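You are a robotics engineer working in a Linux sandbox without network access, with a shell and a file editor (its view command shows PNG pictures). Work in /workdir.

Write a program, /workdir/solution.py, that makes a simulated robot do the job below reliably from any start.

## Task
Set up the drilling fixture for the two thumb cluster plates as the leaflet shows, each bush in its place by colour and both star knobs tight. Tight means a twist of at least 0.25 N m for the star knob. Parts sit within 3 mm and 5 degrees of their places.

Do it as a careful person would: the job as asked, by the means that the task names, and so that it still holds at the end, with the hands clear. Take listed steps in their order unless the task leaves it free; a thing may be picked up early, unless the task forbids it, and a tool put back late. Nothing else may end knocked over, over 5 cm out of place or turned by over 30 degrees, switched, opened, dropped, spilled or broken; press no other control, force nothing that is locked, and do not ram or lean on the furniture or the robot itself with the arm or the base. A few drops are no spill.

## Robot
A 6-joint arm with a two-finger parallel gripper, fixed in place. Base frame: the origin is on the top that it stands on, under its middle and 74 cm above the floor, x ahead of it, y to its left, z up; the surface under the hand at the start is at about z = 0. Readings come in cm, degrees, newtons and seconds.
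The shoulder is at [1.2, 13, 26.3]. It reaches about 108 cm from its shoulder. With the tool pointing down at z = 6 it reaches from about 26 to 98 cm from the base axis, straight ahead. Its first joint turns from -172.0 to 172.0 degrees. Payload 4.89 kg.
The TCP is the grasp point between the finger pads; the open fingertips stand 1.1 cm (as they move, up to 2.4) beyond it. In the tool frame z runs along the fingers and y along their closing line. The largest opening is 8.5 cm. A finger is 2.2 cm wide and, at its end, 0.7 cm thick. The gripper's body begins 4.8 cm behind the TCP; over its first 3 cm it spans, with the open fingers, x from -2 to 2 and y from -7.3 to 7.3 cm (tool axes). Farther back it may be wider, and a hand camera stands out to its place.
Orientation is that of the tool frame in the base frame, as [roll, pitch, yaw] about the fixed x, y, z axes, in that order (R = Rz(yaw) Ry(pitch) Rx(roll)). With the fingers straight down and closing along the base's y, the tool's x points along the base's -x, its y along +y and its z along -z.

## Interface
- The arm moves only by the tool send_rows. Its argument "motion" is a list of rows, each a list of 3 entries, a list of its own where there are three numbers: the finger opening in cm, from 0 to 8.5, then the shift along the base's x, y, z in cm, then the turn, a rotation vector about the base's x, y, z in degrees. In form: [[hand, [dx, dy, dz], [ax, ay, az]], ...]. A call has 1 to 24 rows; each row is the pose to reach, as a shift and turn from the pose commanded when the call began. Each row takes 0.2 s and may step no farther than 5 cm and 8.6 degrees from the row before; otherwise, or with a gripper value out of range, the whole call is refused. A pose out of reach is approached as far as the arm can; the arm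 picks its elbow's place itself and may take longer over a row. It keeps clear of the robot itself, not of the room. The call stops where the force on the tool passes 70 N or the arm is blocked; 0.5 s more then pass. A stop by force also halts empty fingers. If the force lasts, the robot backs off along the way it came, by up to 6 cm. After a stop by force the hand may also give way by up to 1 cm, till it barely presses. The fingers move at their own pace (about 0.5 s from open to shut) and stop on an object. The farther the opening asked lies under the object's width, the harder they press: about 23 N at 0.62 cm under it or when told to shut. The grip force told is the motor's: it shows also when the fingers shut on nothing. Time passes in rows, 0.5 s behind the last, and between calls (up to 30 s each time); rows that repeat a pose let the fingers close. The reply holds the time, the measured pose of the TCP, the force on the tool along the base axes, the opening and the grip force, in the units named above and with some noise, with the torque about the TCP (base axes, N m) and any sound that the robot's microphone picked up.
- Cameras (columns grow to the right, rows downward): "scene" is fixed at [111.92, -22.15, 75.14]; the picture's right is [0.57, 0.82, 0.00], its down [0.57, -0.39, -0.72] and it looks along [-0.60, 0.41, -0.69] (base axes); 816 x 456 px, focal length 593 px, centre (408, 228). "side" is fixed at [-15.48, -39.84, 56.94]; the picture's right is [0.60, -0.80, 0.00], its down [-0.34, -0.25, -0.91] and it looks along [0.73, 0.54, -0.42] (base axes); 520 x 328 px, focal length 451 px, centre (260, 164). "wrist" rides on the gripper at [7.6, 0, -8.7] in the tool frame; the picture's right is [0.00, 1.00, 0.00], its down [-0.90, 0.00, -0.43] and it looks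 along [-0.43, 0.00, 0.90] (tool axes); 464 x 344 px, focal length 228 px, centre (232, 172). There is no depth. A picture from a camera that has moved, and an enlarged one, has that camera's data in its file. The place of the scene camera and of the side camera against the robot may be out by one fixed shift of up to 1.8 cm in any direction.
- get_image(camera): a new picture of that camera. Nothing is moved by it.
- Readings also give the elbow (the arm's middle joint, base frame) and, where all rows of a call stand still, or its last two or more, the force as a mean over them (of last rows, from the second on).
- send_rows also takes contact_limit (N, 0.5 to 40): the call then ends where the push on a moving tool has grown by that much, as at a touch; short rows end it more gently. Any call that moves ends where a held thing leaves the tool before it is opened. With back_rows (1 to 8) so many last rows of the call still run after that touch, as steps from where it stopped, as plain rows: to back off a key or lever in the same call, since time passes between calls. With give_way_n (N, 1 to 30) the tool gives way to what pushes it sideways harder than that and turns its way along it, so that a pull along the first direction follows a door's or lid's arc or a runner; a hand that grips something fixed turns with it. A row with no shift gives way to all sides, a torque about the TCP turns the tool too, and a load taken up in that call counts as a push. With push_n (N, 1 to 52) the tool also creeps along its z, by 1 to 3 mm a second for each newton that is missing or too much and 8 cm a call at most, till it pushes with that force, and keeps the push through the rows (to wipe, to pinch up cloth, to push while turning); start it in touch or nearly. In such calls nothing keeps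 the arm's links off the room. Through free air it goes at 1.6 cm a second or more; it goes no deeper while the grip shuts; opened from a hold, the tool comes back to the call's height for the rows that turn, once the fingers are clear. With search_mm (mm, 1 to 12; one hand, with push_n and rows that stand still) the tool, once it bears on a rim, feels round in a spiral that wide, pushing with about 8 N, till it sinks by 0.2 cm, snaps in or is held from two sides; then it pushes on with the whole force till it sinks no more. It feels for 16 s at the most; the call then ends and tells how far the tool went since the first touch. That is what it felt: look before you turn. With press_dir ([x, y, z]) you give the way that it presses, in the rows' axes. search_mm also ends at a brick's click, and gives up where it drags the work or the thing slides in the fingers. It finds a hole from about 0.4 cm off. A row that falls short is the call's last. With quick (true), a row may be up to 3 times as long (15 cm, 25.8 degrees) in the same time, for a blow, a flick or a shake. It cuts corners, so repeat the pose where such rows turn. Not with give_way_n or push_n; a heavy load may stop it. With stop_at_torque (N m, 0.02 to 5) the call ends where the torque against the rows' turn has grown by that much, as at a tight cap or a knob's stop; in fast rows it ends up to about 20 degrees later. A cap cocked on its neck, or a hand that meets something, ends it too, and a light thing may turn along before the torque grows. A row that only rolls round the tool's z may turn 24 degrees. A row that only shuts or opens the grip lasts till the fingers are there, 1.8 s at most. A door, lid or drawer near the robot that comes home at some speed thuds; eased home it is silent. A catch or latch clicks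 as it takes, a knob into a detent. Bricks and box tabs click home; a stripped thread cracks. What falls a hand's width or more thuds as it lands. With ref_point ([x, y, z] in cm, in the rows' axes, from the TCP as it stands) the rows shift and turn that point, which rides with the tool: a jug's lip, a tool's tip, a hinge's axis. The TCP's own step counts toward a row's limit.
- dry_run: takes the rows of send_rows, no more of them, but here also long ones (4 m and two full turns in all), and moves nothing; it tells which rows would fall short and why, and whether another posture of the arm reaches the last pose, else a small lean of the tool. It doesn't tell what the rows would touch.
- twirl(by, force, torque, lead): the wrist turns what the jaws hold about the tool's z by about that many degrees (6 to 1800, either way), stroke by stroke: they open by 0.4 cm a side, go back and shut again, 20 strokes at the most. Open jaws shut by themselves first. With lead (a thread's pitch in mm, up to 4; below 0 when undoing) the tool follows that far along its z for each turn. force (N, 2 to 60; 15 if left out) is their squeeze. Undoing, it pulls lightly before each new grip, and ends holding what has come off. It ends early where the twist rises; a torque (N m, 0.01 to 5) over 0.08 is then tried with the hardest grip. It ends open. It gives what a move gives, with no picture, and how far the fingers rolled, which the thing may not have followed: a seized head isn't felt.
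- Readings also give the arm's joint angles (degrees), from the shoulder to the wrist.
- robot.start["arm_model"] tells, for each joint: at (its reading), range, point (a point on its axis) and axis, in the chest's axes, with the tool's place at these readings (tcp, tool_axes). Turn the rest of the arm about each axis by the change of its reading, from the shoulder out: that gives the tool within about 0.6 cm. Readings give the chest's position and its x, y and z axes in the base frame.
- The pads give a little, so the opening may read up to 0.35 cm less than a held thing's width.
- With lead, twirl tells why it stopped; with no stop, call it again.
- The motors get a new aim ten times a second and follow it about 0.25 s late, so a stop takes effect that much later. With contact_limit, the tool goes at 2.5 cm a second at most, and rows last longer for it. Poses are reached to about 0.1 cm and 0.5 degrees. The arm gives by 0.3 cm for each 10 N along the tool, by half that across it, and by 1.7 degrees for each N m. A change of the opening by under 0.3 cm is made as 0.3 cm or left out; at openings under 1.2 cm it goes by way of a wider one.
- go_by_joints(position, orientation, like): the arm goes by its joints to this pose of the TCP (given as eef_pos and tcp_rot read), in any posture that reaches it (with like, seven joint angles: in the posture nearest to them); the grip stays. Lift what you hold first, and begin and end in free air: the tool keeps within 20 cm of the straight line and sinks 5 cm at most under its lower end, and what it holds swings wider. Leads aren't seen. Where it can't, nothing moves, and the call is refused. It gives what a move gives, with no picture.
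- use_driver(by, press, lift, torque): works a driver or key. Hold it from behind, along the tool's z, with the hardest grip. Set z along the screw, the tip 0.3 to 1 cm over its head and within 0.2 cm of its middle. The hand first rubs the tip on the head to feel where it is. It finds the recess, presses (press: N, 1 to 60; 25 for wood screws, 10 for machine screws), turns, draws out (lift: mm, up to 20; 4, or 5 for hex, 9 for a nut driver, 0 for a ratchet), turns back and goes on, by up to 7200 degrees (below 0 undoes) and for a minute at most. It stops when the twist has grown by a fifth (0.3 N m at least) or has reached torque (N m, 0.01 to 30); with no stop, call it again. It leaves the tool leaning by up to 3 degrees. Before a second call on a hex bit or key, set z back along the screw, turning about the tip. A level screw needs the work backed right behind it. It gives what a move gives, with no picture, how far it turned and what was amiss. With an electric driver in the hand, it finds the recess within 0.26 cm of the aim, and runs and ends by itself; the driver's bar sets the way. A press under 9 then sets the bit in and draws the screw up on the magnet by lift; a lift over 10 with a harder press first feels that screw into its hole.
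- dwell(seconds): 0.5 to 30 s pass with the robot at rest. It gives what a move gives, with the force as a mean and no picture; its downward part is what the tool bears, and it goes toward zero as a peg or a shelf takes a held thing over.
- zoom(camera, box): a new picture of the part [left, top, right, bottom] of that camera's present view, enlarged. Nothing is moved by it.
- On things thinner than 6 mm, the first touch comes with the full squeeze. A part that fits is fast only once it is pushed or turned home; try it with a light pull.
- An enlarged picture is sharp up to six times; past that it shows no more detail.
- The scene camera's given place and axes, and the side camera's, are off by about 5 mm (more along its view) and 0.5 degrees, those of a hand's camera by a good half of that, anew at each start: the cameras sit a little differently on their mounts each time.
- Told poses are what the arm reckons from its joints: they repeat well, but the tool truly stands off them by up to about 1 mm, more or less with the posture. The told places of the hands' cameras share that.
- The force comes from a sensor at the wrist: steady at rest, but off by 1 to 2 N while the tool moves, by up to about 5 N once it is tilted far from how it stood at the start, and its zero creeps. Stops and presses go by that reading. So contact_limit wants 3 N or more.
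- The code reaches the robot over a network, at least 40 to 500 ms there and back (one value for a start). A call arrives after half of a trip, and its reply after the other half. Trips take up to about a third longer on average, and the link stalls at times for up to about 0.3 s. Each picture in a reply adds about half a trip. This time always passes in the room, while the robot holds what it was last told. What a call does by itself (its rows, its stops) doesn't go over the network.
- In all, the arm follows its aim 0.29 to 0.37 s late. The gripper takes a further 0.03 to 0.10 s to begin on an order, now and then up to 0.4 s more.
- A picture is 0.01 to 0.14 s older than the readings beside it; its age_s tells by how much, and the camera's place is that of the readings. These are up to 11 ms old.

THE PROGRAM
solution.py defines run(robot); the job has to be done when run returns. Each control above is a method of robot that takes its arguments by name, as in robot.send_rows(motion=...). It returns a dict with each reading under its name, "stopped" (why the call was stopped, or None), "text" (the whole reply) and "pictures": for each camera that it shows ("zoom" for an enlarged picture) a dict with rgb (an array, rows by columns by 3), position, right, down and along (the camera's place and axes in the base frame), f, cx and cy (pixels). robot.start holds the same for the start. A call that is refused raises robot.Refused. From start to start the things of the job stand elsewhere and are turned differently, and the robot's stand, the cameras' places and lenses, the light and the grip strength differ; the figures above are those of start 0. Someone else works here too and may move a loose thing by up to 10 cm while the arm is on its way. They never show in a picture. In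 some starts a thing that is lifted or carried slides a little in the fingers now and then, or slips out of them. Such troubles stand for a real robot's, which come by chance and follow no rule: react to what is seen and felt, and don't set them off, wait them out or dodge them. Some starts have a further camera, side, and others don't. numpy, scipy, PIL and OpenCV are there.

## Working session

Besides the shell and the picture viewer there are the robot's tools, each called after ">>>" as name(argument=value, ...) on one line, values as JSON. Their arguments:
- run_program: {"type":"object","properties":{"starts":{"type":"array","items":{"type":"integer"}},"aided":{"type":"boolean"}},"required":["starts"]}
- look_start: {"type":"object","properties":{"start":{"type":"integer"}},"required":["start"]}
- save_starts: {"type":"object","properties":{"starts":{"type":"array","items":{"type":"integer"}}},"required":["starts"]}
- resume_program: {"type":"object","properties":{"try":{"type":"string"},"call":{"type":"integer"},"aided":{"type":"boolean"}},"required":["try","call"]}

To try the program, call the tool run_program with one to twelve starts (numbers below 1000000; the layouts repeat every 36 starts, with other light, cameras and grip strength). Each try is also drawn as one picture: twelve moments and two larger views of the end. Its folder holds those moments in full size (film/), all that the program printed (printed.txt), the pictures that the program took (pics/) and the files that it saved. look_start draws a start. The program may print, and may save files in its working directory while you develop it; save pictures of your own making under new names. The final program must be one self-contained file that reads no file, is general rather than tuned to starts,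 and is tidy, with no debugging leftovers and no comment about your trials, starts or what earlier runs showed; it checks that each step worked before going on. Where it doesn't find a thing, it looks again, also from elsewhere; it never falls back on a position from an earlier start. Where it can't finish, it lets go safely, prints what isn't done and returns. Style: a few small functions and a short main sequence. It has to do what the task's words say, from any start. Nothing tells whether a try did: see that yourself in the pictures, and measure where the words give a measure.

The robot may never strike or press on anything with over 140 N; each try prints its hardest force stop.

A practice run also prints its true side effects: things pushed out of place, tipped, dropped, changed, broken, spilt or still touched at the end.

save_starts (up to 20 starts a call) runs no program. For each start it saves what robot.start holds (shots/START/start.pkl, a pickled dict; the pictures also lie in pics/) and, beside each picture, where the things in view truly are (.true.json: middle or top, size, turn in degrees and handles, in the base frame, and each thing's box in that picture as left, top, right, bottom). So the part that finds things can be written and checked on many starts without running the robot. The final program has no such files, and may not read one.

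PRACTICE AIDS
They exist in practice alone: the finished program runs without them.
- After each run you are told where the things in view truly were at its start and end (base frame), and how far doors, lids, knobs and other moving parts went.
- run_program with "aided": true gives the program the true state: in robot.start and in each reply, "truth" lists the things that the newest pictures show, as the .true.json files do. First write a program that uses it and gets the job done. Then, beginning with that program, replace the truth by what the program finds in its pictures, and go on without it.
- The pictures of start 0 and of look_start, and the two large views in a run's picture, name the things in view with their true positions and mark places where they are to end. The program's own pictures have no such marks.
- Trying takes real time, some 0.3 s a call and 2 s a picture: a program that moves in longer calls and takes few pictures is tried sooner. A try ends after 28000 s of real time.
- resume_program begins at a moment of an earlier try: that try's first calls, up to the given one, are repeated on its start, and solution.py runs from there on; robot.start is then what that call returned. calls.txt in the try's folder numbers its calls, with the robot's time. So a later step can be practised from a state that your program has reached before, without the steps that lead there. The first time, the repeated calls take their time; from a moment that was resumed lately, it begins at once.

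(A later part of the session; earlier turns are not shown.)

```bash
cd /workdir/dev; cat p4_see.py p5_bench.py p6_plan.py
```

```text
# ---------------------------------------------------------------- finding parts in pictures

def silhouette(kind, yaw, scale):
    """A filter that weighs a part's top face against a band around it."""
    half = int((kind.radius + 1.0) * scale)
    face, whole = np.zeros((2, 2 * half + 1, 2 * half + 1), np.uint8)

    def draw(image, outline, value):
        cells = outline @ frame(yaw=yaw)[:2, :2].T * scale + half
        cv2.fillPoly(image, [np.round(cells * 16).astype(np.int32)], value, shift=4)
    draw(whole, kind.outline, 1)
    draw(face, kind.outline, 1)
    for hole in kind.holes:
        draw(face, hole, 0)
    distance = cv2.distanceTransform(1 - whole, cv2.DIST_L2, 5) / scale
    band = (distance > 0.15) & (distance < 0.8)
    face = cv2.erode(face, np.ones((2, 2), np.uint8))
    return (face / face.sum()).astype(np.float32), (band / band.sum()).astype(np.float32)


def sightings(view, kind, least=0.45):
    """Places in a top view that look like this part, as (score, pose), the best first."""
    mask = view.classes[kind.colour]
    period = {0: 1, 1: 180, 2: 180, 6: 60}[kind.order]
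    yaws = np.arange(0, period, 4 if kind.radius > 5 else 10)
    best, best_yaw = np.zeros_like(mask), np.zeros_like(mask)
    for yaw in yaws:
        face, band = silhouette(kind, yaw, view.scale)
        score = cv2.filter2D(mask, -1, face - band, borderType=cv2.BORDER_CONSTANT)
        best_yaw[score > best] = yaw
        best = np.maximum(best, score)
    found = []
    while best.max() > least and len(found) < 12:
        row, column = np.unravel_index(best.argmax(), best.shape)
        pose = view.pose @ frame(yaw=best_yaw[row, column])
        pose[:3, 3] = view.points([column, row])
        found.append((float(best.max()), pose, view.pictures[max(view.source[row, column], 0)]))
        cv2.circle(best, (int(column), int(row)), int((kind.half[1] + 0.9) * view.scale), 0, -1)
    return found


def finger_boxes(opening):
    """Boxes (low corner, high corner) round the finger on the tool's +y side, and the palm."""
    y, tip = opening / 2, tip_reach(opening)
    return np.array([[(-1.1, y, tip - 3.8), (1.1, y + 0.7, tip)],
                     [(-0.8, y + 0.7, tip - 3.8), (0.8, y + 1.35, tip - 0.7)],
                     [(-1.5, y, tip - 6.2), (1.5, y + 3.1, tip - 3.5)],
                     [(-1.95, 0, -9.0), (1.95, 6.3 + opening / 8.5, tip - 6.2)]])


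def behind_fingers(picture, points):
    eye, points = apply(inv(picture.tool), picture.eye), apply(inv(picture.tool), points)
    points[:, 1] = abs(points[:, 1])
    boxes = finger_boxes(picture.opening)[:3] + np.array([-0.15, 0.15])[:, None]
    along = (boxes[None] - eye) / (points - eye + 1e-9)[:, None, None]
    enter, leave = along.min(2).max(2), along.max(2).min(2)
    return ((enter < leave) & (enter < 1) & (leave > 0)).any(1)


def visible_edges(kind, pose, picture):
    """Points on the part's edges that this picture shows, with the edges' directions there."""
    eye = apply(inv(pose), picture.eye)
    points, tangents = [], []

    def add(outline, z, shown=slice(None)):
        along = unit(np.roll(outline, -1, 0) - np.roll(outline, 1, 0))
        points.append(np.c_[outline, np.full(len(outline), z)][shown])
        tangents.append(np.c_[along, np.zeros(len(along))][shown])
    for outline, bottom, top in kind.solids:
        along = np.roll(outline, -1, 0) - np.roll(outline, 1, 0)
        facing = (unit(along[:, ::-1] * [1, -1]) * (eye[:2] - outline)).sum(1)
        wall = facing / length(eye) * (top - bottom) > 0.12
        if kind is not PIN or top == kind.height:
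            add(outline, top, (facing > 0) | (eye[2] > top))
        add(outline, bottom, wall | (eye[2] < bottom))
        if kind.order == 0 and wall.any():
            aside = np.degrees(np.arccos(min(1.0, outline[0, 0] / length(eye[:2]))))
            for side, z in product((-aside, aside), np.arange(bottom + 0.1, top, 0.15)):
                points.append([apply(frame(yaw=bearing(eye) + side), [outline[0, 0], 0, z])])
                tangents.append([[0, 0, 1.0]])
    for outline, z in kind.marks:
        add(outline, z, np.full(len(outline), eye[2] > z))
    points, tangents = np.vstack(points), np.vstack(tangents)
    shown = ~behind_fingers(picture, apply(pose, points))
    rays = points[:, None] + unit(eye - points)[:, None] * np.arange(0.1, 4, 0.12)[:, None]
    for outline, bottom, top in kind.solids if len(kind.solids) > 1 else []:
        within = length(rays[..., :2]) < length(outline).min() - 0.03
        shown &= ~(within & (rays[..., 2] > bottom) & (rays[..., 2] < top)).any(1)
    return points[shown], tangents[shown]


def across(picture, points, tangents):
    """The directions in the picture that are square to these edges."""
    return unit(picture.pixels(points + 0.01 * tangents) - picture.pixels(points))[:, ::-1] * [1, -1]


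def best_shift(kind, pose, pictures, span):
    """The level shift, span at most, that lays most of the part's edges on those in the pictures."""
    grid = np.linspace(-span, span, 17)
    shifts = np.array(list(product(grid, grid, [0])))
    votes = np.zeros(len(shifts))
    for picture in pictures:
        points, tangents = visible_edges(kind, pose, picture)
        if len(points):
            points = apply(pose, points)
            pixels = picture.pixels(points + shifts[:, None])
            width = max(1.0, span / 8 * picture.focal / length(points - picture.eye).mean())
            side = width * across(picture, points, tangents @ pose[:3, :3].T)
            contrast = length(sample(picture.smooth, pixels + side) - sample(picture.smooth, pixels - side))
            votes += (contrast / (contrast + 6 * picture.grain)).sum(1)
    return shifts[np.argmax(votes * (1 - 0.02 * length(shifts) / span))]


def nearest_edges(picture, points, tangents, span):
    """For each point: the picture's edge beside it, its normal and its weight (nan: unseen)."""
    pixels, normals = picture.pixels(points), across(picture, points, tangents)
    reach = max(2.5, span * picture.focal / length(points - picture.eye).mean())
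    steps = np.arange(-np.ceil(reach) - 1, np.ceil(reach) + 1.1, 0.5)
    lines = pixels[:, None] + steps[:, None] * normals[:, None]
    profile = np.stack([map_coordinates(picture.smooth[..., c], lines.T[::-1], order=1).T
                        for c in range(3)], -1)
    slope, steps = length(profile[:, 2:] - profile[:, :-2]), steps[1:-1]
    peak = (slope[:, 1:-1] >= slope[:, :-2]) & (slope[:, 1:-1] > slope[:, 2:])
    merit = peak * np.sqrt(slope[:, 1:-1]) * np.exp(-0.7 * (steps[1:-1] / reach) ** 2)
    row, at = np.arange(len(points)), merit.argmax(1) + 1
    before, strength, after = slope[row, at - 1], slope[row, at], slope[row, at + 1]
    offset = steps[at] + 0.25 * (before - after) / np.minimum(before - 2 * strength + after, -1e-6)
    weight = np.clip((strength - picture.grain) / (2 * picture.grain), 0, 1) * peak[row, at - 1]
    weight[~picture.inside(pixels, 3)] = np.nan
    return pixels + offset[:, None] * normals, normals, weight


LYING = (1, 1, 0, 0, 0, 10)             # how freely a fit may shift (cm) and turn (degrees)
FREE = (0.5, 0.5, 0.5, 6, 6, 6)


def fit(kind, pose, pictures, freedom=LYING, span=0.4, mount_freedom=(0,) * 6):
    """Moves a part, about its middle and along the base's axes, till its edges lie on those in
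    the pictures. Returns its pose and the share of its edges that were found there."""
    if span > 0.25:
        pose = frame(*best_shift(kind, pose, pictures, span)) @ pose
    centre = frame(*apply(pose, kind.middle))
    mount = inv(pictures[0].told) @ pictures[0].camera
    spread = np.r_[freedom, mount_freedom].astype(float)
    free = np.flatnonzero(spread)

    def settle(x):
        change = np.zeros(12)
        change[free] = x * spread[free]
        for picture in pictures if any(mount_freedom) else []:
            picture.correct(mount @ twist(change[6:9], change[9:]))
        return centre @ twist(change[:3], change[3:6]) @ inv(centre) @ pose

    def misses(x, seen):
        moved = settle(x)
        return np.concatenate([((p.pixels(apply(moved, points)) - edges) * normals).sum(1)
                               for p, points, edges, normals, _ in seen])
    x, share = np.zeros(len(free)), 0.0
    for span in np.geomspace(max(0.12, span / 2), 0.04, 6):
        moved, seen = settle(x), []
        for p in pictures:
            points, tangents = visible_edges(kind, moved, p)
            if len(points):
                seen.append((p, points, *nearest_edges(
                    p, apply(moved, points), tangents @ moved[:3, :3].T, span)))
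        weights = np.concatenate([s[4] for s in seen] + [[]])
        if np.isfinite(weights).sum() < 12:
            return pose, 0.0
        pixel = length(centre[:3, 3] - pictures[0].eye) / pictures[0].focal
        miss = misses(x, seen)
        slopes = np.array([misses(x + 1e-3 * e, seen) - miss for e in np.eye(len(x))]).T / 1e-3
        step = np.zeros(len(x))
        for soft in np.array([0.8, 0.5, 0.3, 0.3]) * max(span / pixel, 2.0):
            w = np.nan_to_num(weights) / (1 + ((miss + slopes @ step) / soft) ** 2) ** 2
            w *= (pixel / 0.05) ** 2 / max(1.0, len(w) / 100)
            step = -np.linalg.solve(slopes.T @ (w[:, None] * slopes) + 0.05 * np.eye(len(x)),
                                    slopes.T @ (w * miss) + 0.05 * x)
        x = x + step
        share = np.nanmean(weights * (abs(miss + slopes @ step) < max(1.0, 0.035 / pixel)))
    return settle(x), share



# ---------------------------------------------------------------- what stands on the bench

VIEW_HEIGHT = 1.2
WORK_AREA = np.array([(-40.0, -36.0), (42.0, 34.0)])
PLATFORM = surface([(oblong(26.0, 34.7, 0.1, 2.5, -4.15, 0.6), 6.5, 10)], 1.0)
EASEL_HALF, EASEL_RISE = 21.2, np.array([0, 15.5, 27.0])
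EASEL = np.vstack([sheet((-EASEL_HALF, 0, 0), (2 * EASEL_HALF, 0, 0), EASEL_RISE),
                   sheet((-60, 20, 0), (120, 0, 0), (0, 0, 60), 2.0)])
BEYOND_BENCH = sheet((49, -10, 0), (0, 50, 0), (0, 0, 28), 1.5)


def find_easel(view):
    """The middle of the leaflet's foot: paper behind it, bare bench before and beside it."""
    grid = np.stack(np.meshgrid(np.arange(-25, 25.01, 1 / view.scale),
                                np.arange(-5, 5.01, 1 / view.scale)), -1)
    best = (0.0, None)
    for yaw in range(-8, 9):
        u, v = np.moveaxis(grid @ frame(yaw=yaw)[:2, :2], -1, 0)
        paper = (abs(u) < EASEL_HALF) & (v > 0) & (v < 1.2)
        bare = (abs(u) < EASEL_HALF + 2) & (abs(v) < 1.2) & ~paper
        score = sum(cv2.filter2D(view.classes[colour], -1, (mask / mask.sum()).astype(np.float32))
                    for colour, mask in (("grey", paper), ("bench", bare))) / 2
        score[:int(view.size[1] / 2 + 8 * view.scale)] = 0
        if score.max() > best[0]:
            cell = np.unravel_index(score.argmax(), score.shape)[::-1]
            best = score.max(), view.pose @ frame(*apply(inv(view.pose), view.points(cell)), yaw)
    return best[1] if best[0] > 0.7 else None


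def stance(kind, spot, support, yaw, tilt=0):
    """The pose of a part that rests at this height, with its middle over the spot."""
    pose = frame(yaw=yaw, pitch=tilt)
    low = apply(pose, kind.hull)[:, 2].min() if tilt else 0
    return frame(*(spot[:2] - apply(pose, kind.middle)[:2]), support - low) @ pose


class Bench:
    """The fixture, the leaflet's easel, the rack, and the loose and the fitted parts."""

    def __init__(self, camera, fixture):
        self.camera, self.fixture = camera, fixture
        self.easel = self.rack = self.map = None
        self.loose, self.fitted = [], []

    def obstacles(self, without=None):
        points = [PLATFORM, apply(self.fixture, BEYOND_BENCH), apply(self.fixture, BASE.skin)]
        points += [apply(self.easel, EASEL)] if self.easel is not None else []
        points += [apply(self.rack, RACK.skin)] if self.rack is not None else []
        points += [apply(p.pose, p.kind.skin) for p in self.loose + self.fitted if p is not without]
        points += [apply(p.pose, PLATE_STAND) for p in self.loose if p.kind is PLATE]
        return np.vstack(points)

    def in_work_area(self, point, picture):
        """Whether a sighting lies on the bench, and not on the leaflet or the platform."""
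        x, y, _ = apply(inv(self.fixture), point)
        ray = point + np.linspace(0, 0.7, 50)[:, None] * (picture.eye - point)
        u, v, z = apply(inv(self.easel), ray).T
        on_leaflet = (abs(u) < EASEL_HALF) & (v * EASEL_RISE[2] > z * EASEL_RISE[1])
        on_platform = (ray[:, 0] < 15.5) & (abs(ray[:, 1] + 4.2) < 17.4) & (ray[:, 2] < 10)
        return ((WORK_AREA[0] < (x, y)).all() and ((x, y) < WORK_AREA[1]).all()
                and not on_leaflet.any() and not on_platform.any())

    def on_rack(self, point):
        return self.rack is not None and covers(Part(RACK, self.rack), point)

    def supports(self, kind, point):
        """The heights at which a part's foot may be here."""
        if self.on_rack(point):
            return [FOOT_ON_RACK.get(kind, RACK.height)]
        return [1.4, 0.0] if kind is PLATE else [0.0]

    def identify(self, kind, spot, picture):
        """The best pose for a part that was sighted at this spot, and how well it fits."""
        point, yaw = spot[:3, 3], bearing(spot[:, 0])
        turns = {1: (0, 180), 6: (0, 20, 40)}.get(kind.order, (0,))
        poses = [stance(kind, picture.shifted(point, z + kind.height), z, yaw + turn)
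                 for z in self.supports(kind, point) for turn in turns]
        fits = [fit(kind, pose, [picture], span=0.6) for pose in poses]
        if max(share for _, share in fits) < 0.8:
            point = picture.shifted(point, kind.radius)
            fits += [fit(kind, stance(kind, point, 0, yaw, tilt), [picture], span=0.6)
                     for tilt in kind.tilts for yaw in range(0, 360, 30)]
        return max(fits, key=lambda result: result[1] - 0.08 * (tilt_of(result[0]) > 10))

    def find_rack(self, view):
        guesses = [(at_height(spot, 0), picture) for _, spot, picture in sightings(view, RACK, 0.7)]
        guesses += [(self.rack, p) for p in view.pictures if self.rack is not None]
        for guess, picture in guesses:
            pose, share = fit(RACK, guess, [picture], span=0.8)
            if share > 0.75:
                self.rack = pose
                return

    def standing_pins(self, view):
        for x, y in RACK_SPOTS if self.rack is not None else []:
            pin = Part(PIN, self.rack @ frame(x, y, FOOT_ON_RACK[PIN]))
            picture, top = view.picture_at(pin.middle), apply(pin.pose, [0, 0, PIN.height])
            if picture and view.share("grey", picture.shifted(top, VIEW_HEIGHT), 0.2) > 0.25:
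                yield pin

    def sighted_parts(self, view, taken):
        """The parts in a top view that are none of those taken."""
        found = []

        def is_new(point):
            return not any(covers(part, point) for part in taken + found)
        for kind in KINDS[:-1]:
            for score, spot, picture in sightings(view, kind):
                point = spot[:3, 3]
                is_rack = kind is BOARD and self.on_rack(point)
                if is_new(point) and not is_rack and self.in_work_area(point, picture):
                    pose, share = self.identify(kind, spot, picture)
                    if score + share > 1.2:
                        found.append(Part(kind, pose))
        return found + [pin for pin in self.standing_pins(view) if is_new(pin.middle)]

    def update(self, view):
        """Takes in what a top view shows, and returns the loose parts in it."""
        self.find_rack(view)
        found = self.sighted_parts(view, [Part(BASE, self.fixture)])
        self.loose = found + [old for old in self.loose
                              if not view.shows(apply(old.pose, old.kind.hull))
                              and not any(covers(new, old.middle) for new in found)]
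        return found


def covers(part, point):
    """Whether a point lies within a part's outline, as seen from above."""
    offset = apply(inv(frame(*part.middle, bearing(part.pose[:, 0]))), point)[:2]
    return (abs(offset) < part.kind.half + 0.3).all()


# ---------------------------------------------------------------- planning

HAND_BOXES = np.array([[(-3.9, 0, -16.0), (3.9, 3.9, -8.5)],          # body
                       [(-5.5, 0, -12.2), (-3.0, 1.9, -7.3)],         # its connector
                       [(3.0, 0, -13.5), (9.9, 2.4, -8.0)],           # camera
                       [(-5.0, 0, -31.0), (5.0, 5.0, -16.0)]])        # wrist
GAPS = (0.6, 0.3)                       # between a pad and the part as the hand comes and goes


def hand_boxes(opening):
    return np.vstack([finger_boxes(opening), HAND_BOXES])


def clearance(pose, boxes, points, upward=1.0):
    """The least gap from boxes, mirrored in y, to the points and the bench. Gaps along the
    boxes' z count `upward` times."""
    middles, halves = boxes.mean(1), np.ptp(boxes, axis=1) / 2
    lowest = pose[2, 3] + middles @ (pose[2, 0], -abs(pose[2, 1]), pose[2, 2]) - halves @ abs(pose[2, :3])
    x, y, z = apply(inv(pose), points).T[:, None]
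    (mx, my, mz), (hx, hy, hz) = middles.T[..., None], halves.T[..., None]
    gaps = np.maximum(np.maximum(abs(x - mx) - hx, abs(abs(y) - my) - hy), (abs(z - mz) - hz) * upward)
    return min(lowest.min() * upward, gaps.min(initial=9.0))


def near(points, pose, radius):
    return points[length(points[:, :2] - pose[:2, 3]) < radius + 0.8 * points[:, 2]]


class Grasp:
    """A pose of the tool in a part's frame, and how poor a hold it gives."""

    def __init__(self, kind, side, lean, slide, depth):
        (spin, self.width, half), (bottom, top) = side, kind.flank
        tips = frame(yaw=spin) @ frame(slide, 0, (bottom + top) / 2, 0, lean) @ DOWN @ frame(z=depth)
        self.lean, self.tool = lean, tips @ frame(z=-tip_reach(self.width))
        along = np.clip(slide + np.linspace(-0.9, 0.9, 7), -half, half)
        flank = [(x, 0, z) for x in along for z in np.linspace(bottom, top, 14)]
        x, _, z = apply(inv(tips) @ frame(yaw=spin), flank).T
        self.hold = np.mean((abs(x) < 1.0) & (z < 0))
        self.cost = abs(lean) / 15 + 0.7 * abs(slide) + 5 * (1 - self.hold) + 0.5 * abs(depth)
        # A thin part is let go this far over its seat, for the fingertips stand out below it.
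        self.drop = max(0.0, 0.15 - apply(tips, [(-1.1, 0, 0), (1.1, 0, 0)])[:, 2].min())


@cache
def grasps(kind):
    steepest = 72 if kind.tilts else 54
    depths = np.arange(np.ptp(kind.flank) / 2 + 0.02, -0.4, -0.12)
    options = [Grasp(kind, side, lean, slide, depth) for side in kind.sides
               for slide in (range(-4, 5) if side[2] > 5 else np.linspace(-1, 1, 3) * max(0.45, side[2] / 3))
               for lean in range(-steepest, steepest + 1, 6) for depth in depths]
    return sorted((grasp for grasp in options if grasp.hold > 0.33), key=lambda grasp: grasp.cost)


def turns(order):
    return [frame(yaw=yaw) for yaw in range(0, 360, 360 // order if order else 15)]


class Access:
    """How the hand gets at a part that has this pose: the tool's pose and the fingers' opening."""

    def __init__(self, pose, grasp, points):
        self.pose, self.tool, self.width, self.cost = pose, pose @ grasp.tool, grasp.width, np.inf
        if abs(self.tool[2, 1]) < 0.1 and in_reach(self.tool) and in_reach(raised(self.tool, 8)):
            shut = clearance(self.tool, finger_boxes(grasp.width), points, 2.5)
            for gap in GAPS if shut > 0.2 else ():
                opening = grasp.width + 2 * gap
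                room = min(shut, clearance(self.tool, hand_boxes(opening), points, 2.5))
                cost = 6 * max(0.0, 0.55 - room) + 2 * (GAPS[0] - gap) + abs(posture(self.tool)[2]) / 300
                if room > 0.2 and cost < self.cost:
                    self.cost, self.opening = cost, opening


def best_access(pose, order, grasp, points):
    return min((Access(pose @ turn, grasp, points) for turn in turns(order)),
               key=lambda access: access.cost)


def plan(arm, bench, part, goal, order, most_lean, ceiling=12.0):
    """The best way to bring a part to a goal whose turn is free by this order of symmetry:
    (cost, grasp, access to take it, access to leave it), or None."""
    kind, best = part.kind, None
    points = np.vstack([bench.obstacles(without=part), PLATFORM - (0, 0, 3.5)])
    here, there = near(points, part.pose, 11), near(points, goal, 11)
    for grasp in grasps(kind):
        if grasp.cost >= ceiling:
            break
        if abs(grasp.lean) > most_lean:
            continue
        take = best_access(part.pose, kind.order, grasp, here)
        if grasp.cost + take.cost >= ceiling:
            continue
        leave = best_access(raised(goal, grasp.drop), order, grasp, there)
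        cost = grasp.cost + take.cost + leave.cost
        if cost < ceiling and arm.can_follow(raised(take.tool, 8), take.tool):
            ceiling, best = cost, (cost, grasp, take, leave)
    return best


def free_spot(bench, part):
    """A place on the bare bench, within easy reach, where a part can be set down."""
    bare = cv2.distanceTransform((bench.map.classes["bench"] > 0.5).astype(np.uint8), cv2.DIST_L2, 5)
    spots = bench.map.points(np.argwhere(bare > 6 * bench.map.scale)[::7, ::-1]) * (1, 1, 0)
    for other in bench.loose:
        spots = spots[length(spots - other.middle) > other.kind.radius + 6]
    spots = spots[abs(length(spots - SHOULDER * (1, 1, 0)) - 58) < 16]
    if not len(spots):
        raise Trouble("no free place on the bench")
    cost = length(spots - part.middle) + length(spots - bench.fixture[:3, 3])
    return frame(*spots[cost.argmin()])


def route(bench, start, goal, opening, load=None):
    """Poses that lead up, across and down to the goal, clear of everything."""
    points, boxes = bench.obstacles(), hand_boxes(opening)

    def room(tool):
        close = near(points, tool, 16)
        gap = clearance(tool, boxes, close) if in_reach(tool, 0.2) else -9.0
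        if load is None:
            return gap
        box = np.array([[(-load.kind.half[0], 0, 0), (*load.kind.half, load.kind.height)]])
        return min(gap, clearance(tool @ load.pose, box, close))
    first, last = (min(1.0, room(tool) - 0.15) for tool in (start, goal))
    options = product((0, 1.5, 3, 5, 8, 12, 18, 26), range(3))
    for rise, detour in sorted(options, key=lambda option: option[0] + 5 * option[1]):
        up, over = (at_height(tool, max(start[2, 3], goal[2, 3]) + rise) for tool in (start, goal))
        poses = [[start, up, over, goal],
                 [start, up, pulled_in(bench, up), pulled_in(bench, over), over, goal],
                 [start, pulled_in(bench, start), pulled_in(bench, up), over, goal]][detour]
        margins = [first] + [1.0] * (len(poses) - 3) + [last]
        if all(room(tool) > margin for a, b, margin in zip(poses, poses[1:], margins)
               for tool in rows_through([a, b], 1.5, 9.0)):
            return poses[1:]
    raise Trouble("no clear way")


def pulled_in(bench, tool):
    """The same pose, 10 cm nearer to the fixture's front."""
    way = apply(bench.fixture, (0, -8, tool[2, 3])) - tool[:3, 3]
    return frame(*(unit(way) * min(10.0, length(way)))) @ tool
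```

```bash
cd /workdir/dev; cat p7_do.py p9_main.py dbg.py
```

```text
# ---------------------------------------------------------------- looking

SAFE_HEIGHT = 38.0


def travel(arm, bench, goal, load=None):
    for pose in route(bench, arm.pose, goal, arm.width, load):
        if length(pose[:3, 3] - arm.pose[:3, 3]) > 0.15 or length(turn_of(pose @ inv(arm.pose))) > 0.5:
            arm.move(pose, 4.8 if load is None else 3.5)


def viewpoints(arm, point, distance, yaw=None):
    """Poses in reach from which the camera looks down at a point, the steepest first."""
    outward = bearing(point - SHOULDER) if yaw is None else yaw
    for lean, turn in product((8, 0, 18, -8, -16, 28, -24, -32, -40), (0, -40, 40, -90, 90)):
        tool = viewpoint(point, distance, outward + turn, lean)
        if in_reach(tool, 1.5) and arm.can_follow(tool):
            yield tool


def look_from_high(arm, point, distance, yaw=None):
    """Goes over everything to a view of this point, and takes pictures."""
    for tool in viewpoints(arm, point, distance, yaw):
        tool = at_height(tool, max(tool[2, 3], SAFE_HEIGHT - 6))
        if in_reach(tool, 0.5):
            arm.move(tool)
            return True
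    return False


def find_fixture(arm, camera):
    """Looks for the base where the scene camera is aimed, and then all round there."""
    scene = arm.robot.start["pictures"]["scene"]
    along = np.array(scene["along"])
    aim = scene["position"] - along * scene["position"][2] / along[2]
    around = frame(*aim, bearing(aim - SHOULDER))
    arm.move(at_height(arm.pose, SAFE_HEIGHT))
    arm.move(frame(*(apply(around, (-8, 0, SAFE_HEIGHT)) - arm.pose[:3, 3]) * 0.6) @ arm.pose)
    pictures = []
    for offset in [(0, 0, 0), (-22, 0, 0), (12, 0, 0), (-10, -22, 0), (-10, 15, 0)]:
        if look_from_high(arm, apply(around, offset), 52):
            pictures += camera.wide()
            camera.bench = bench_colour(pictures)
            view = TopView(pictures, camera.bench, raised(around, BASE_TOP), (110, 110), 3)
            for _, spot, _ in sightings(view, BASE, 0.72):
                pose, share = fit(BASE, at_height(spot, 0), pictures, (1, 1, 0.5, 0, 0, 5), 1.0)
                if share > 0.45:
                    ahead = pose[:3, 0] @ (pose[:3, 3] - SHOULDER) > 0
                    return at_height(pose, 0) @ frame(yaw=0 if ahead else 180)
    raise Trouble("the fixture's base was not found")


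def survey(arm, bench, shift=0.0):
    """Looks over the whole work area, and notes the easel and the loose parts."""
    camera, pictures = bench.camera, []
    arm.grip(MAX_OPENING)
    if bench.easel is not None:
        travel(arm, bench, at_height(pulled_in(bench, arm.pose), SAFE_HEIGHT - 6))
    for x in (-24, 2, 27):
        point = apply(bench.fixture, (x + shift / 3, shift, 0))
        if look_from_high(arm, point, 45, bearing(bench.fixture[:, 0])):
            pictures += camera.wide()
    return pictures


def take_stock(bench, pictures):
    colour = bench.camera.bench = bench_colour(pictures)
    bench.map = TopView(pictures, colour, bench.fixture, (90, 76), 3)
    if bench.easel is None:
        bench.easel = find_easel(bench.map)
    if bench.easel is None:
        raise Trouble("the leaflet was not found")
    bench.update(TopView(pictures, colour, raised(bench.fixture, VIEW_HEIGHT), (90, 76), 5))


def calibrate(arm, bench, overview):
    """Measures the base's pose and the error of the camera's mount, from three sides."""
    camera, pictures, seen = bench.camera, [], []
    corners = BASE.hull[::25]
    for x, yaw, lean in ((7, 60, 5), (0, -10, 15), (-7, -80, 5)):
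        point = apply(bench.fixture, (x, 0, BASE_TOP))
        tool = viewpoint(point, 26, bearing(bench.fixture[:, 0]) + yaw, lean)
        travel(arm, bench, tool)
        pair = camera.wide()
        pose, _ = fit(BASE, bench.fixture, pair, (1, 1, 0.5, 0, 0, 5), 1.2)
        pose, share = fit(BASE, pose, pair, (1, 1, 0.5, 0, 0, 5), 0.6)
        pictures += pair
        seen += [(pair[0].told, apply(pair[0].to_camera @ pose, corners))] if share > 0.5 else []

    def misses(x):
        points = apply(bench.fixture @ frame(x[0], x[1], 0, x[2]), corners)
        return np.concatenate([x[3:]] + [(apply(inv(told @ twist(x[3:6], x[6:])), points) - there).ravel()
                                         for told, there in seen])
    x = least_squares(misses, np.zeros(9)).x
    pose, pictures = bench.fixture @ frame(x[0], x[1], 0, x[2]), pictures + overview
    for picture in pictures:
        picture.correct(twist(x[3:6], x[6:]))
    for span in (0.25, 0.12):
        pose, share = fit(BASE, pose, pictures, (1, 1, 0, 0, 0, 3), span, (0.3, 0.3, 0.4, 0.3, 0.3, 0.3))
    if share < 0.6:
        raise Trouble("the fixture's base could not be measured")
    bench.fixture, camera.error = pose, inv(pictures[0].told) @ pictures[0].camera


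def look_near(arm, bench, point):
    """Looks down at a point from nearby, and returns the loose parts around it."""
    for tool in viewpoints(arm, point, 30):
        if clearance(tool, hand_boxes(MAX_OPENING), bench.obstacles()) > 2:
            travel(arm, bench, tool)
            centre = frame(point[0], point[1], VIEW_HEIGHT)
            return bench.update(TopView([bench.camera.ahead()], bench.camera.bench, centre, (36, 36), 6))
    return []


def locate(arm, bench, kind):
    """Yields the loose parts of a kind, each one just seen from nearby."""
    for shift in (None, 0.0, -9.0, 6.0):
        if shift is not None:
            take_stock(bench, survey(arm, bench, shift))
        known = [part.middle for part in bench.loose if part.kind is kind]
        for point in sorted(known, key=lambda p: length(p - bench.fixture[:3, 3])):
            found = [part for part in look_near(arm, bench, point) if part.kind is kind]
            if found:
                yield min(found, key=lambda part: length(part.middle - point))


# ---------------------------------------------------------------- handling

def lower(arm, tool, force, step=0.3):
    """Goes down to a pose or till it touches; returns the height that is still missing."""
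    arm.glide(tool, step, contact_limit=force)
    return arm.pose[2, 3] - tool[2, 3]


def check_hold(arm, load):
    if abs(arm.width - load.width + 0.1) > 0.4:
        raise Trouble(f"the {load.kind.name} is not in the hand")


def pick(arm, bench, part, take):
    """Takes a part and lifts it clear; returns it with its pose in the tool's frame."""
    kind = part.kind
    above = kind.height + 1.0
    arm.opening = min(MAX_OPENING, take.opening + 2.0)
    travel(arm, bench, raised(take.tool, above))
    picture = bench.camera.close_up(kind, take.pose)
    pose, share = fit(kind, take.pose, [picture], (1, 1, 0, 0, 0, 10 * bool(kind.order)), 0.5)
    if share < 0.45:
        raise Trouble(f"the {kind.name} is no longer where it was")
    tool = pose @ inv(take.pose) @ take.tool
    arm.opening = take.opening
    arm.move(raised(tool, above - 0.3))
    if lower(arm, tool, 6, 0.45) > 0.15:
        raise Trouble(f"the fingers met something beside the {kind.name}")
    arm.grip(0.0)
    load = Part(kind, inv(arm.pose) @ pose, take.width)
    check_hold(arm, load)
    bench.loose.remove(part)
    arm.move(raised(arm.pose, 2.0), 0.7)
    return load


def look_in_hand(arm, bench, load):
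    """The held part's pose in the tool's frame, as the camera sees it now."""
    kind = load.kind
    check_hold(arm, load)
    picture = bench.camera.close_up(kind, arm.pose @ load.pose)
    pose = picture.tool @ load.pose
    level, share = fit(kind, pose, [picture], (0.3, 0.3, 0, 0, 0, 3 * bool(kind.order)), 0.3)
    loose, loose_share = fit(kind, pose, [picture], FREE, 0.8)
    if loose_share > share + 0.12:
        level, share = loose, loose_share
    return inv(picture.tool) @ level if share > 0.45 else load.pose


def seat(arm, bench, load, goal, entry):
    """Lowers a held part over its pin or into its hole."""
    for attempt in range(3):
        load.pose = look_in_hand(arm, bench, load)
        tool = goal @ inv(load.pose)
        above = raised(tool, entry + 0.5 - goal[2, 3])
        arm.move(above)
        arm.move(above)
        missing = lower(arm, raised(tool, -0.1), 8) - 0.1
        if missing > 0.25:
            arm.send([arm.pose] * 3, push_n=10, search_mm=4, press_dir=[0, 0, -1])
            missing = arm.pose[2, 3] - tool[2, 3]
        check_hold(arm, load)
        if missing < 0.25:
            return
        arm.move(raised(arm.pose, above[2, 3] - arm.pose[2, 3] + 0.3), 0.7)
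    raise Trouble(f"the {load.kind.name} does not go into its place")


def let_go(arm, opening, rise=4.0):
    arm.grip(opening)
    arm.move(raised(arm.pose, rise), 1.5)


def tighten(arm, bench, load, goal):
    """Screws a held knob down on its stud till it is tight."""
    load.pose = look_in_hand(arm, bench, load)
    tool = goal @ inv(load.pose)
    above = raised(tool, STUD_TOP + 0.5 - goal[2, 3])
    arm.move(above)
    arm.move(above)
    lower(arm, tool, 5, 0.2)
    for _ in range(6):
        arm.read(arm.robot.twirl(by=1800, force=20, torque=0.4, lead=PITCH_MM))
        if "no stop" not in arm.text:
            return


def is_fitted(bench, kind, goal):
    picture = bench.camera.close_up(kind, goal)
    poses = [goal @ frame(yaw=yaw) for yaw in ((0, 15, 30, 45) if kind is KNOB else (0,))]
    pose, share = max((fit(kind, pose, [picture]) for pose in poses), key=lambda result: result[1])
    return share > 0.4 and apart(pose, goal) < 0.3


def set_aside(arm, bench, part):
    """Sets a part down within easy reach, from where it can be taken better: upright if that
    can be done, else as it lies."""
    spot = free_spot(bench, part)
    lying = stance(part.kind, spot[:3, 3], 0, bearing(spot[:3, 3] - SHOULDER) + 90, tilt_of(part.pose))
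    way = plan(arm, bench, part, spot, 0, 90) or plan(arm, bench, part, lying, part.kind.order, 90)
    if way is None:
        return False
    _, _, take, leave = way
    load = pick(arm, bench, part, take)
    travel(arm, bench, raised(leave.pose, 1.5) @ inv(load.pose), load)
    load.pose = look_in_hand(arm, bench, load)
    lower(arm, raised(leave.pose, -0.1) @ inv(load.pose), 4)
    let_go(arm, leave.opening)
    bench.loose.append(Part(part.kind, leave.pose))
    return True


def fit_one(arm, bench, kind, goal, entry):
    """One attempt to bring a part of this kind to its place; False if it was only set aside."""
    for part in locate(arm, bench, kind):
        way = plan(arm, bench, part, goal, kind.order if kind is not KNOB else 0,
                   0 if kind is KNOB else 40)
        if way is None:
            if kind is not PIN and set_aside(arm, bench, part):
                return False
            continue
        _, _, take, leave = way
        load = pick(arm, bench, part, take)
        travel(arm, bench, at_height(leave.pose, entry + 1.2) @ inv(load.pose), load)
        if kind is KNOB:
            tighten(arm, bench, load, leave.pose)
        else:
            seat(arm, bench, load, leave.pose, entry)
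        let_go(arm, leave.opening)
        if not is_fitted(bench, kind, goal):
            raise Trouble(f"the {kind.name} is not seen in its place")
        bench.fitted.append(Part(kind, goal))
        return True
    raise Trouble(f"no {kind.name} was found that can be taken")


# ---------------------------------------------------------------- the job

def prepare(arm):
    """Finds and measures everything on the bench."""
    camera = Camera(arm)
    bench = Bench(camera, find_fixture(arm, camera))
    overview = survey(arm, bench)
    take_stock(bench, overview)
    calibrate(arm, bench, overview)
    bench.easel = None
    take_stock(bench, overview)
    return bench


def do_step(arm, bench, kind, goal, entry):
    for _ in range(6):
        try:
            if fit_one(arm, bench, kind, goal, entry):
                return
        except Trouble as trouble:
            print(f"Trying again: {trouble}.")
            let_go(arm, arm.width + 1.0, 5.0)
    raise Trouble(f"the {kind.name} could not be fitted")


def run(robot):
    arm = Arm(robot)
    steps = [(kind, frame(x, y, z), entry) for kind, places, z, entry in LEAFLET for x, y in places]
    try:
        bench = prepare(arm)
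        while steps:
            kind, place, entry = steps[0]
            do_step(arm, bench, kind, bench.fixture @ place, entry)
            steps.pop(0)
        arm.move(raised(arm.pose, 15))
    except (Trouble, robot.Refused) as trouble:
        print(f"Stopped: {trouble}. Not fitted: {', '.join(kind.name for kind, _, _ in steps)}.")


# ================================================================ DEV ONLY
import pickle as _pk, time as _tm, traceback as _tb
np.set_printoptions(precision=2, suppress=True, linewidth=200)
_L = []; _F = []; _S = {}
def _log(*a):
    _L.append("%6.1f c%-4d " % (_S.get('t', 0), _S.get('n', 0)) + " ".join(str(x) for x in a))
def _fx(p):
    b = _S.get('bench')
    return (inv(b.fixture) @ p)[:3, 3] if b else p[:3, 3]
class _Robot:
    def __init__(s, r): s._r = r; s.start = r.start; s.Refused = r.Refused
    def __getattr__(s, name):
        f = getattr(s._r, name)
        def g(**k):
            rep = f(**k); _S['n'] = _S.get('n', 0) + 1
            if 'time_s' in rep: _S['t'] = rep['time_s']
            extra = {a: b for a, b in k.items() if a not in ('motion', 'camera', 'box')}
            if name == 'dry_run':
                if 'fall short' in rep['text']: _S['dry'] = _S.get('dry', 0) + 1; _S['drytext'] = rep['text']
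            elif name != 'zoom' and (rep.get('stopped') or name != 'send_rows' or 'search_mm' in k or 'push_n' in k or 'out of reach' in rep['text'] or 'sound' in rep['text'] or 'heard' in rep['text']):
                t = rep['text']; _log('   ', name, extra, '|', t[:t.find('time_s')][:330].replace('\n', ' '), _fx(frame(*rep['eef_pos'])), np.array(rep['wrist_force']), 'w', rep['gripper_width'], [(a, b) for a, b in rep.items() if 'sound' in a or 'hear' in a])
            return rep
        return g
def _wrap(name, after):
    f = globals()[name]
    def g(*a, **k):
        t = _tm.process_time()
        r = f(*a, **k); after(r, a, _tm.process_time() - t); return r
    globals()[name] = g
import sys as _sys
def _fit(r, a, dt):
    who = _sys._getframe(2).f_code.co_name
    if who == '<genexpr>': who = _sys._getframe(3).f_code.co_name
    if who in ('identify', '<listcomp>', 'find_rack'): return
    d = r[0] @ inv(a[1]); m = apply(a[1], a[0].middle)
    _log('    fit', who, a[0].name, 'share %.2f' % r[1], 'd', apply(d, m) - m, 'rot', turn_of(d))
    _F.append(dict(who=who, n=_S['n'], kind=a[0].name, guess=a[1], pose=r[0], share=r[1],
                   pics=[dict(jpg=cv2.imencode('.png', p.rgb.astype(np.uint8))[1], focal=p.focal, centre=p.centre, told=p.told, camera=p.camera, opening=p.opening) for p in a[2][:1]]))
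_wrap('fit', _fit)
_wrap('plan', lambda r, a, dt: _log('  plan', a[2].kind.name, _fx(a[2].pose), 'tilt %.0f' % tilt_of(a[2].pose), 'cpu %.1f dry %d' % (dt, _S.pop('dry', 0)), None if r is None else 'cost %.1f lean %d hold %.2f drop %.2f tool %s take %.1f/%.2f leave %.1f/%.2f' % (r[0], r[1].lean, r[1].hold, r[1].drop, r[1].tool[:3, 3], r[2].cost, r[2].opening, r[3].cost, r[3].opening)))
_wrap('lower', lambda r, a, dt: _log('    lower missing %.2f' % r, 'w %.2f' % a[0].width))
_wrap('look_near', lambda r, a, dt: _log('  near', [(p.kind.name, _fx(p.pose).round(1).tolist()) for p in r]))
_wrap('take_stock', lambda r, a, dt: (_S.update(bench=a[0]), _log('stock', len(a[0].loose), [(p.kind.name, _fx(p.pose).round(1).tolist()) for p in a[0].loose], 'easel', _fx(a[0].easel))))
_wrap('calibrate', lambda r, a, dt: _log('cal', a[1].fixture[:3, 3], bearing(a[1].fixture[:, 0]).round(2), a[1].camera.error[:3, 3], turn_of(a[1].camera.error)))
_wrap('fit_one', lambda r, a, dt: _log('DONE' if r else 'ASIDE', a[2].name))
_print = print
def print(*a):
    _log('PRINT', *a); _print(*a)
_run = run
def run(robot):
    try:
        _run(_Robot(robot))
    except Exception:
        _log(_tb.format_exc()); _print(_tb.format_exc()[-900:])
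    finally:
        open('log.txt', 'w').write("\n".join(_L) + "\n")
        b = _S.get('bench')
        _pk.dump(dict(fits=_F, fixture=b.fixture if b else None), open('fits.pkl', 'wb'))
        _print('t=%.0f' % _S.get('t', 0))
```

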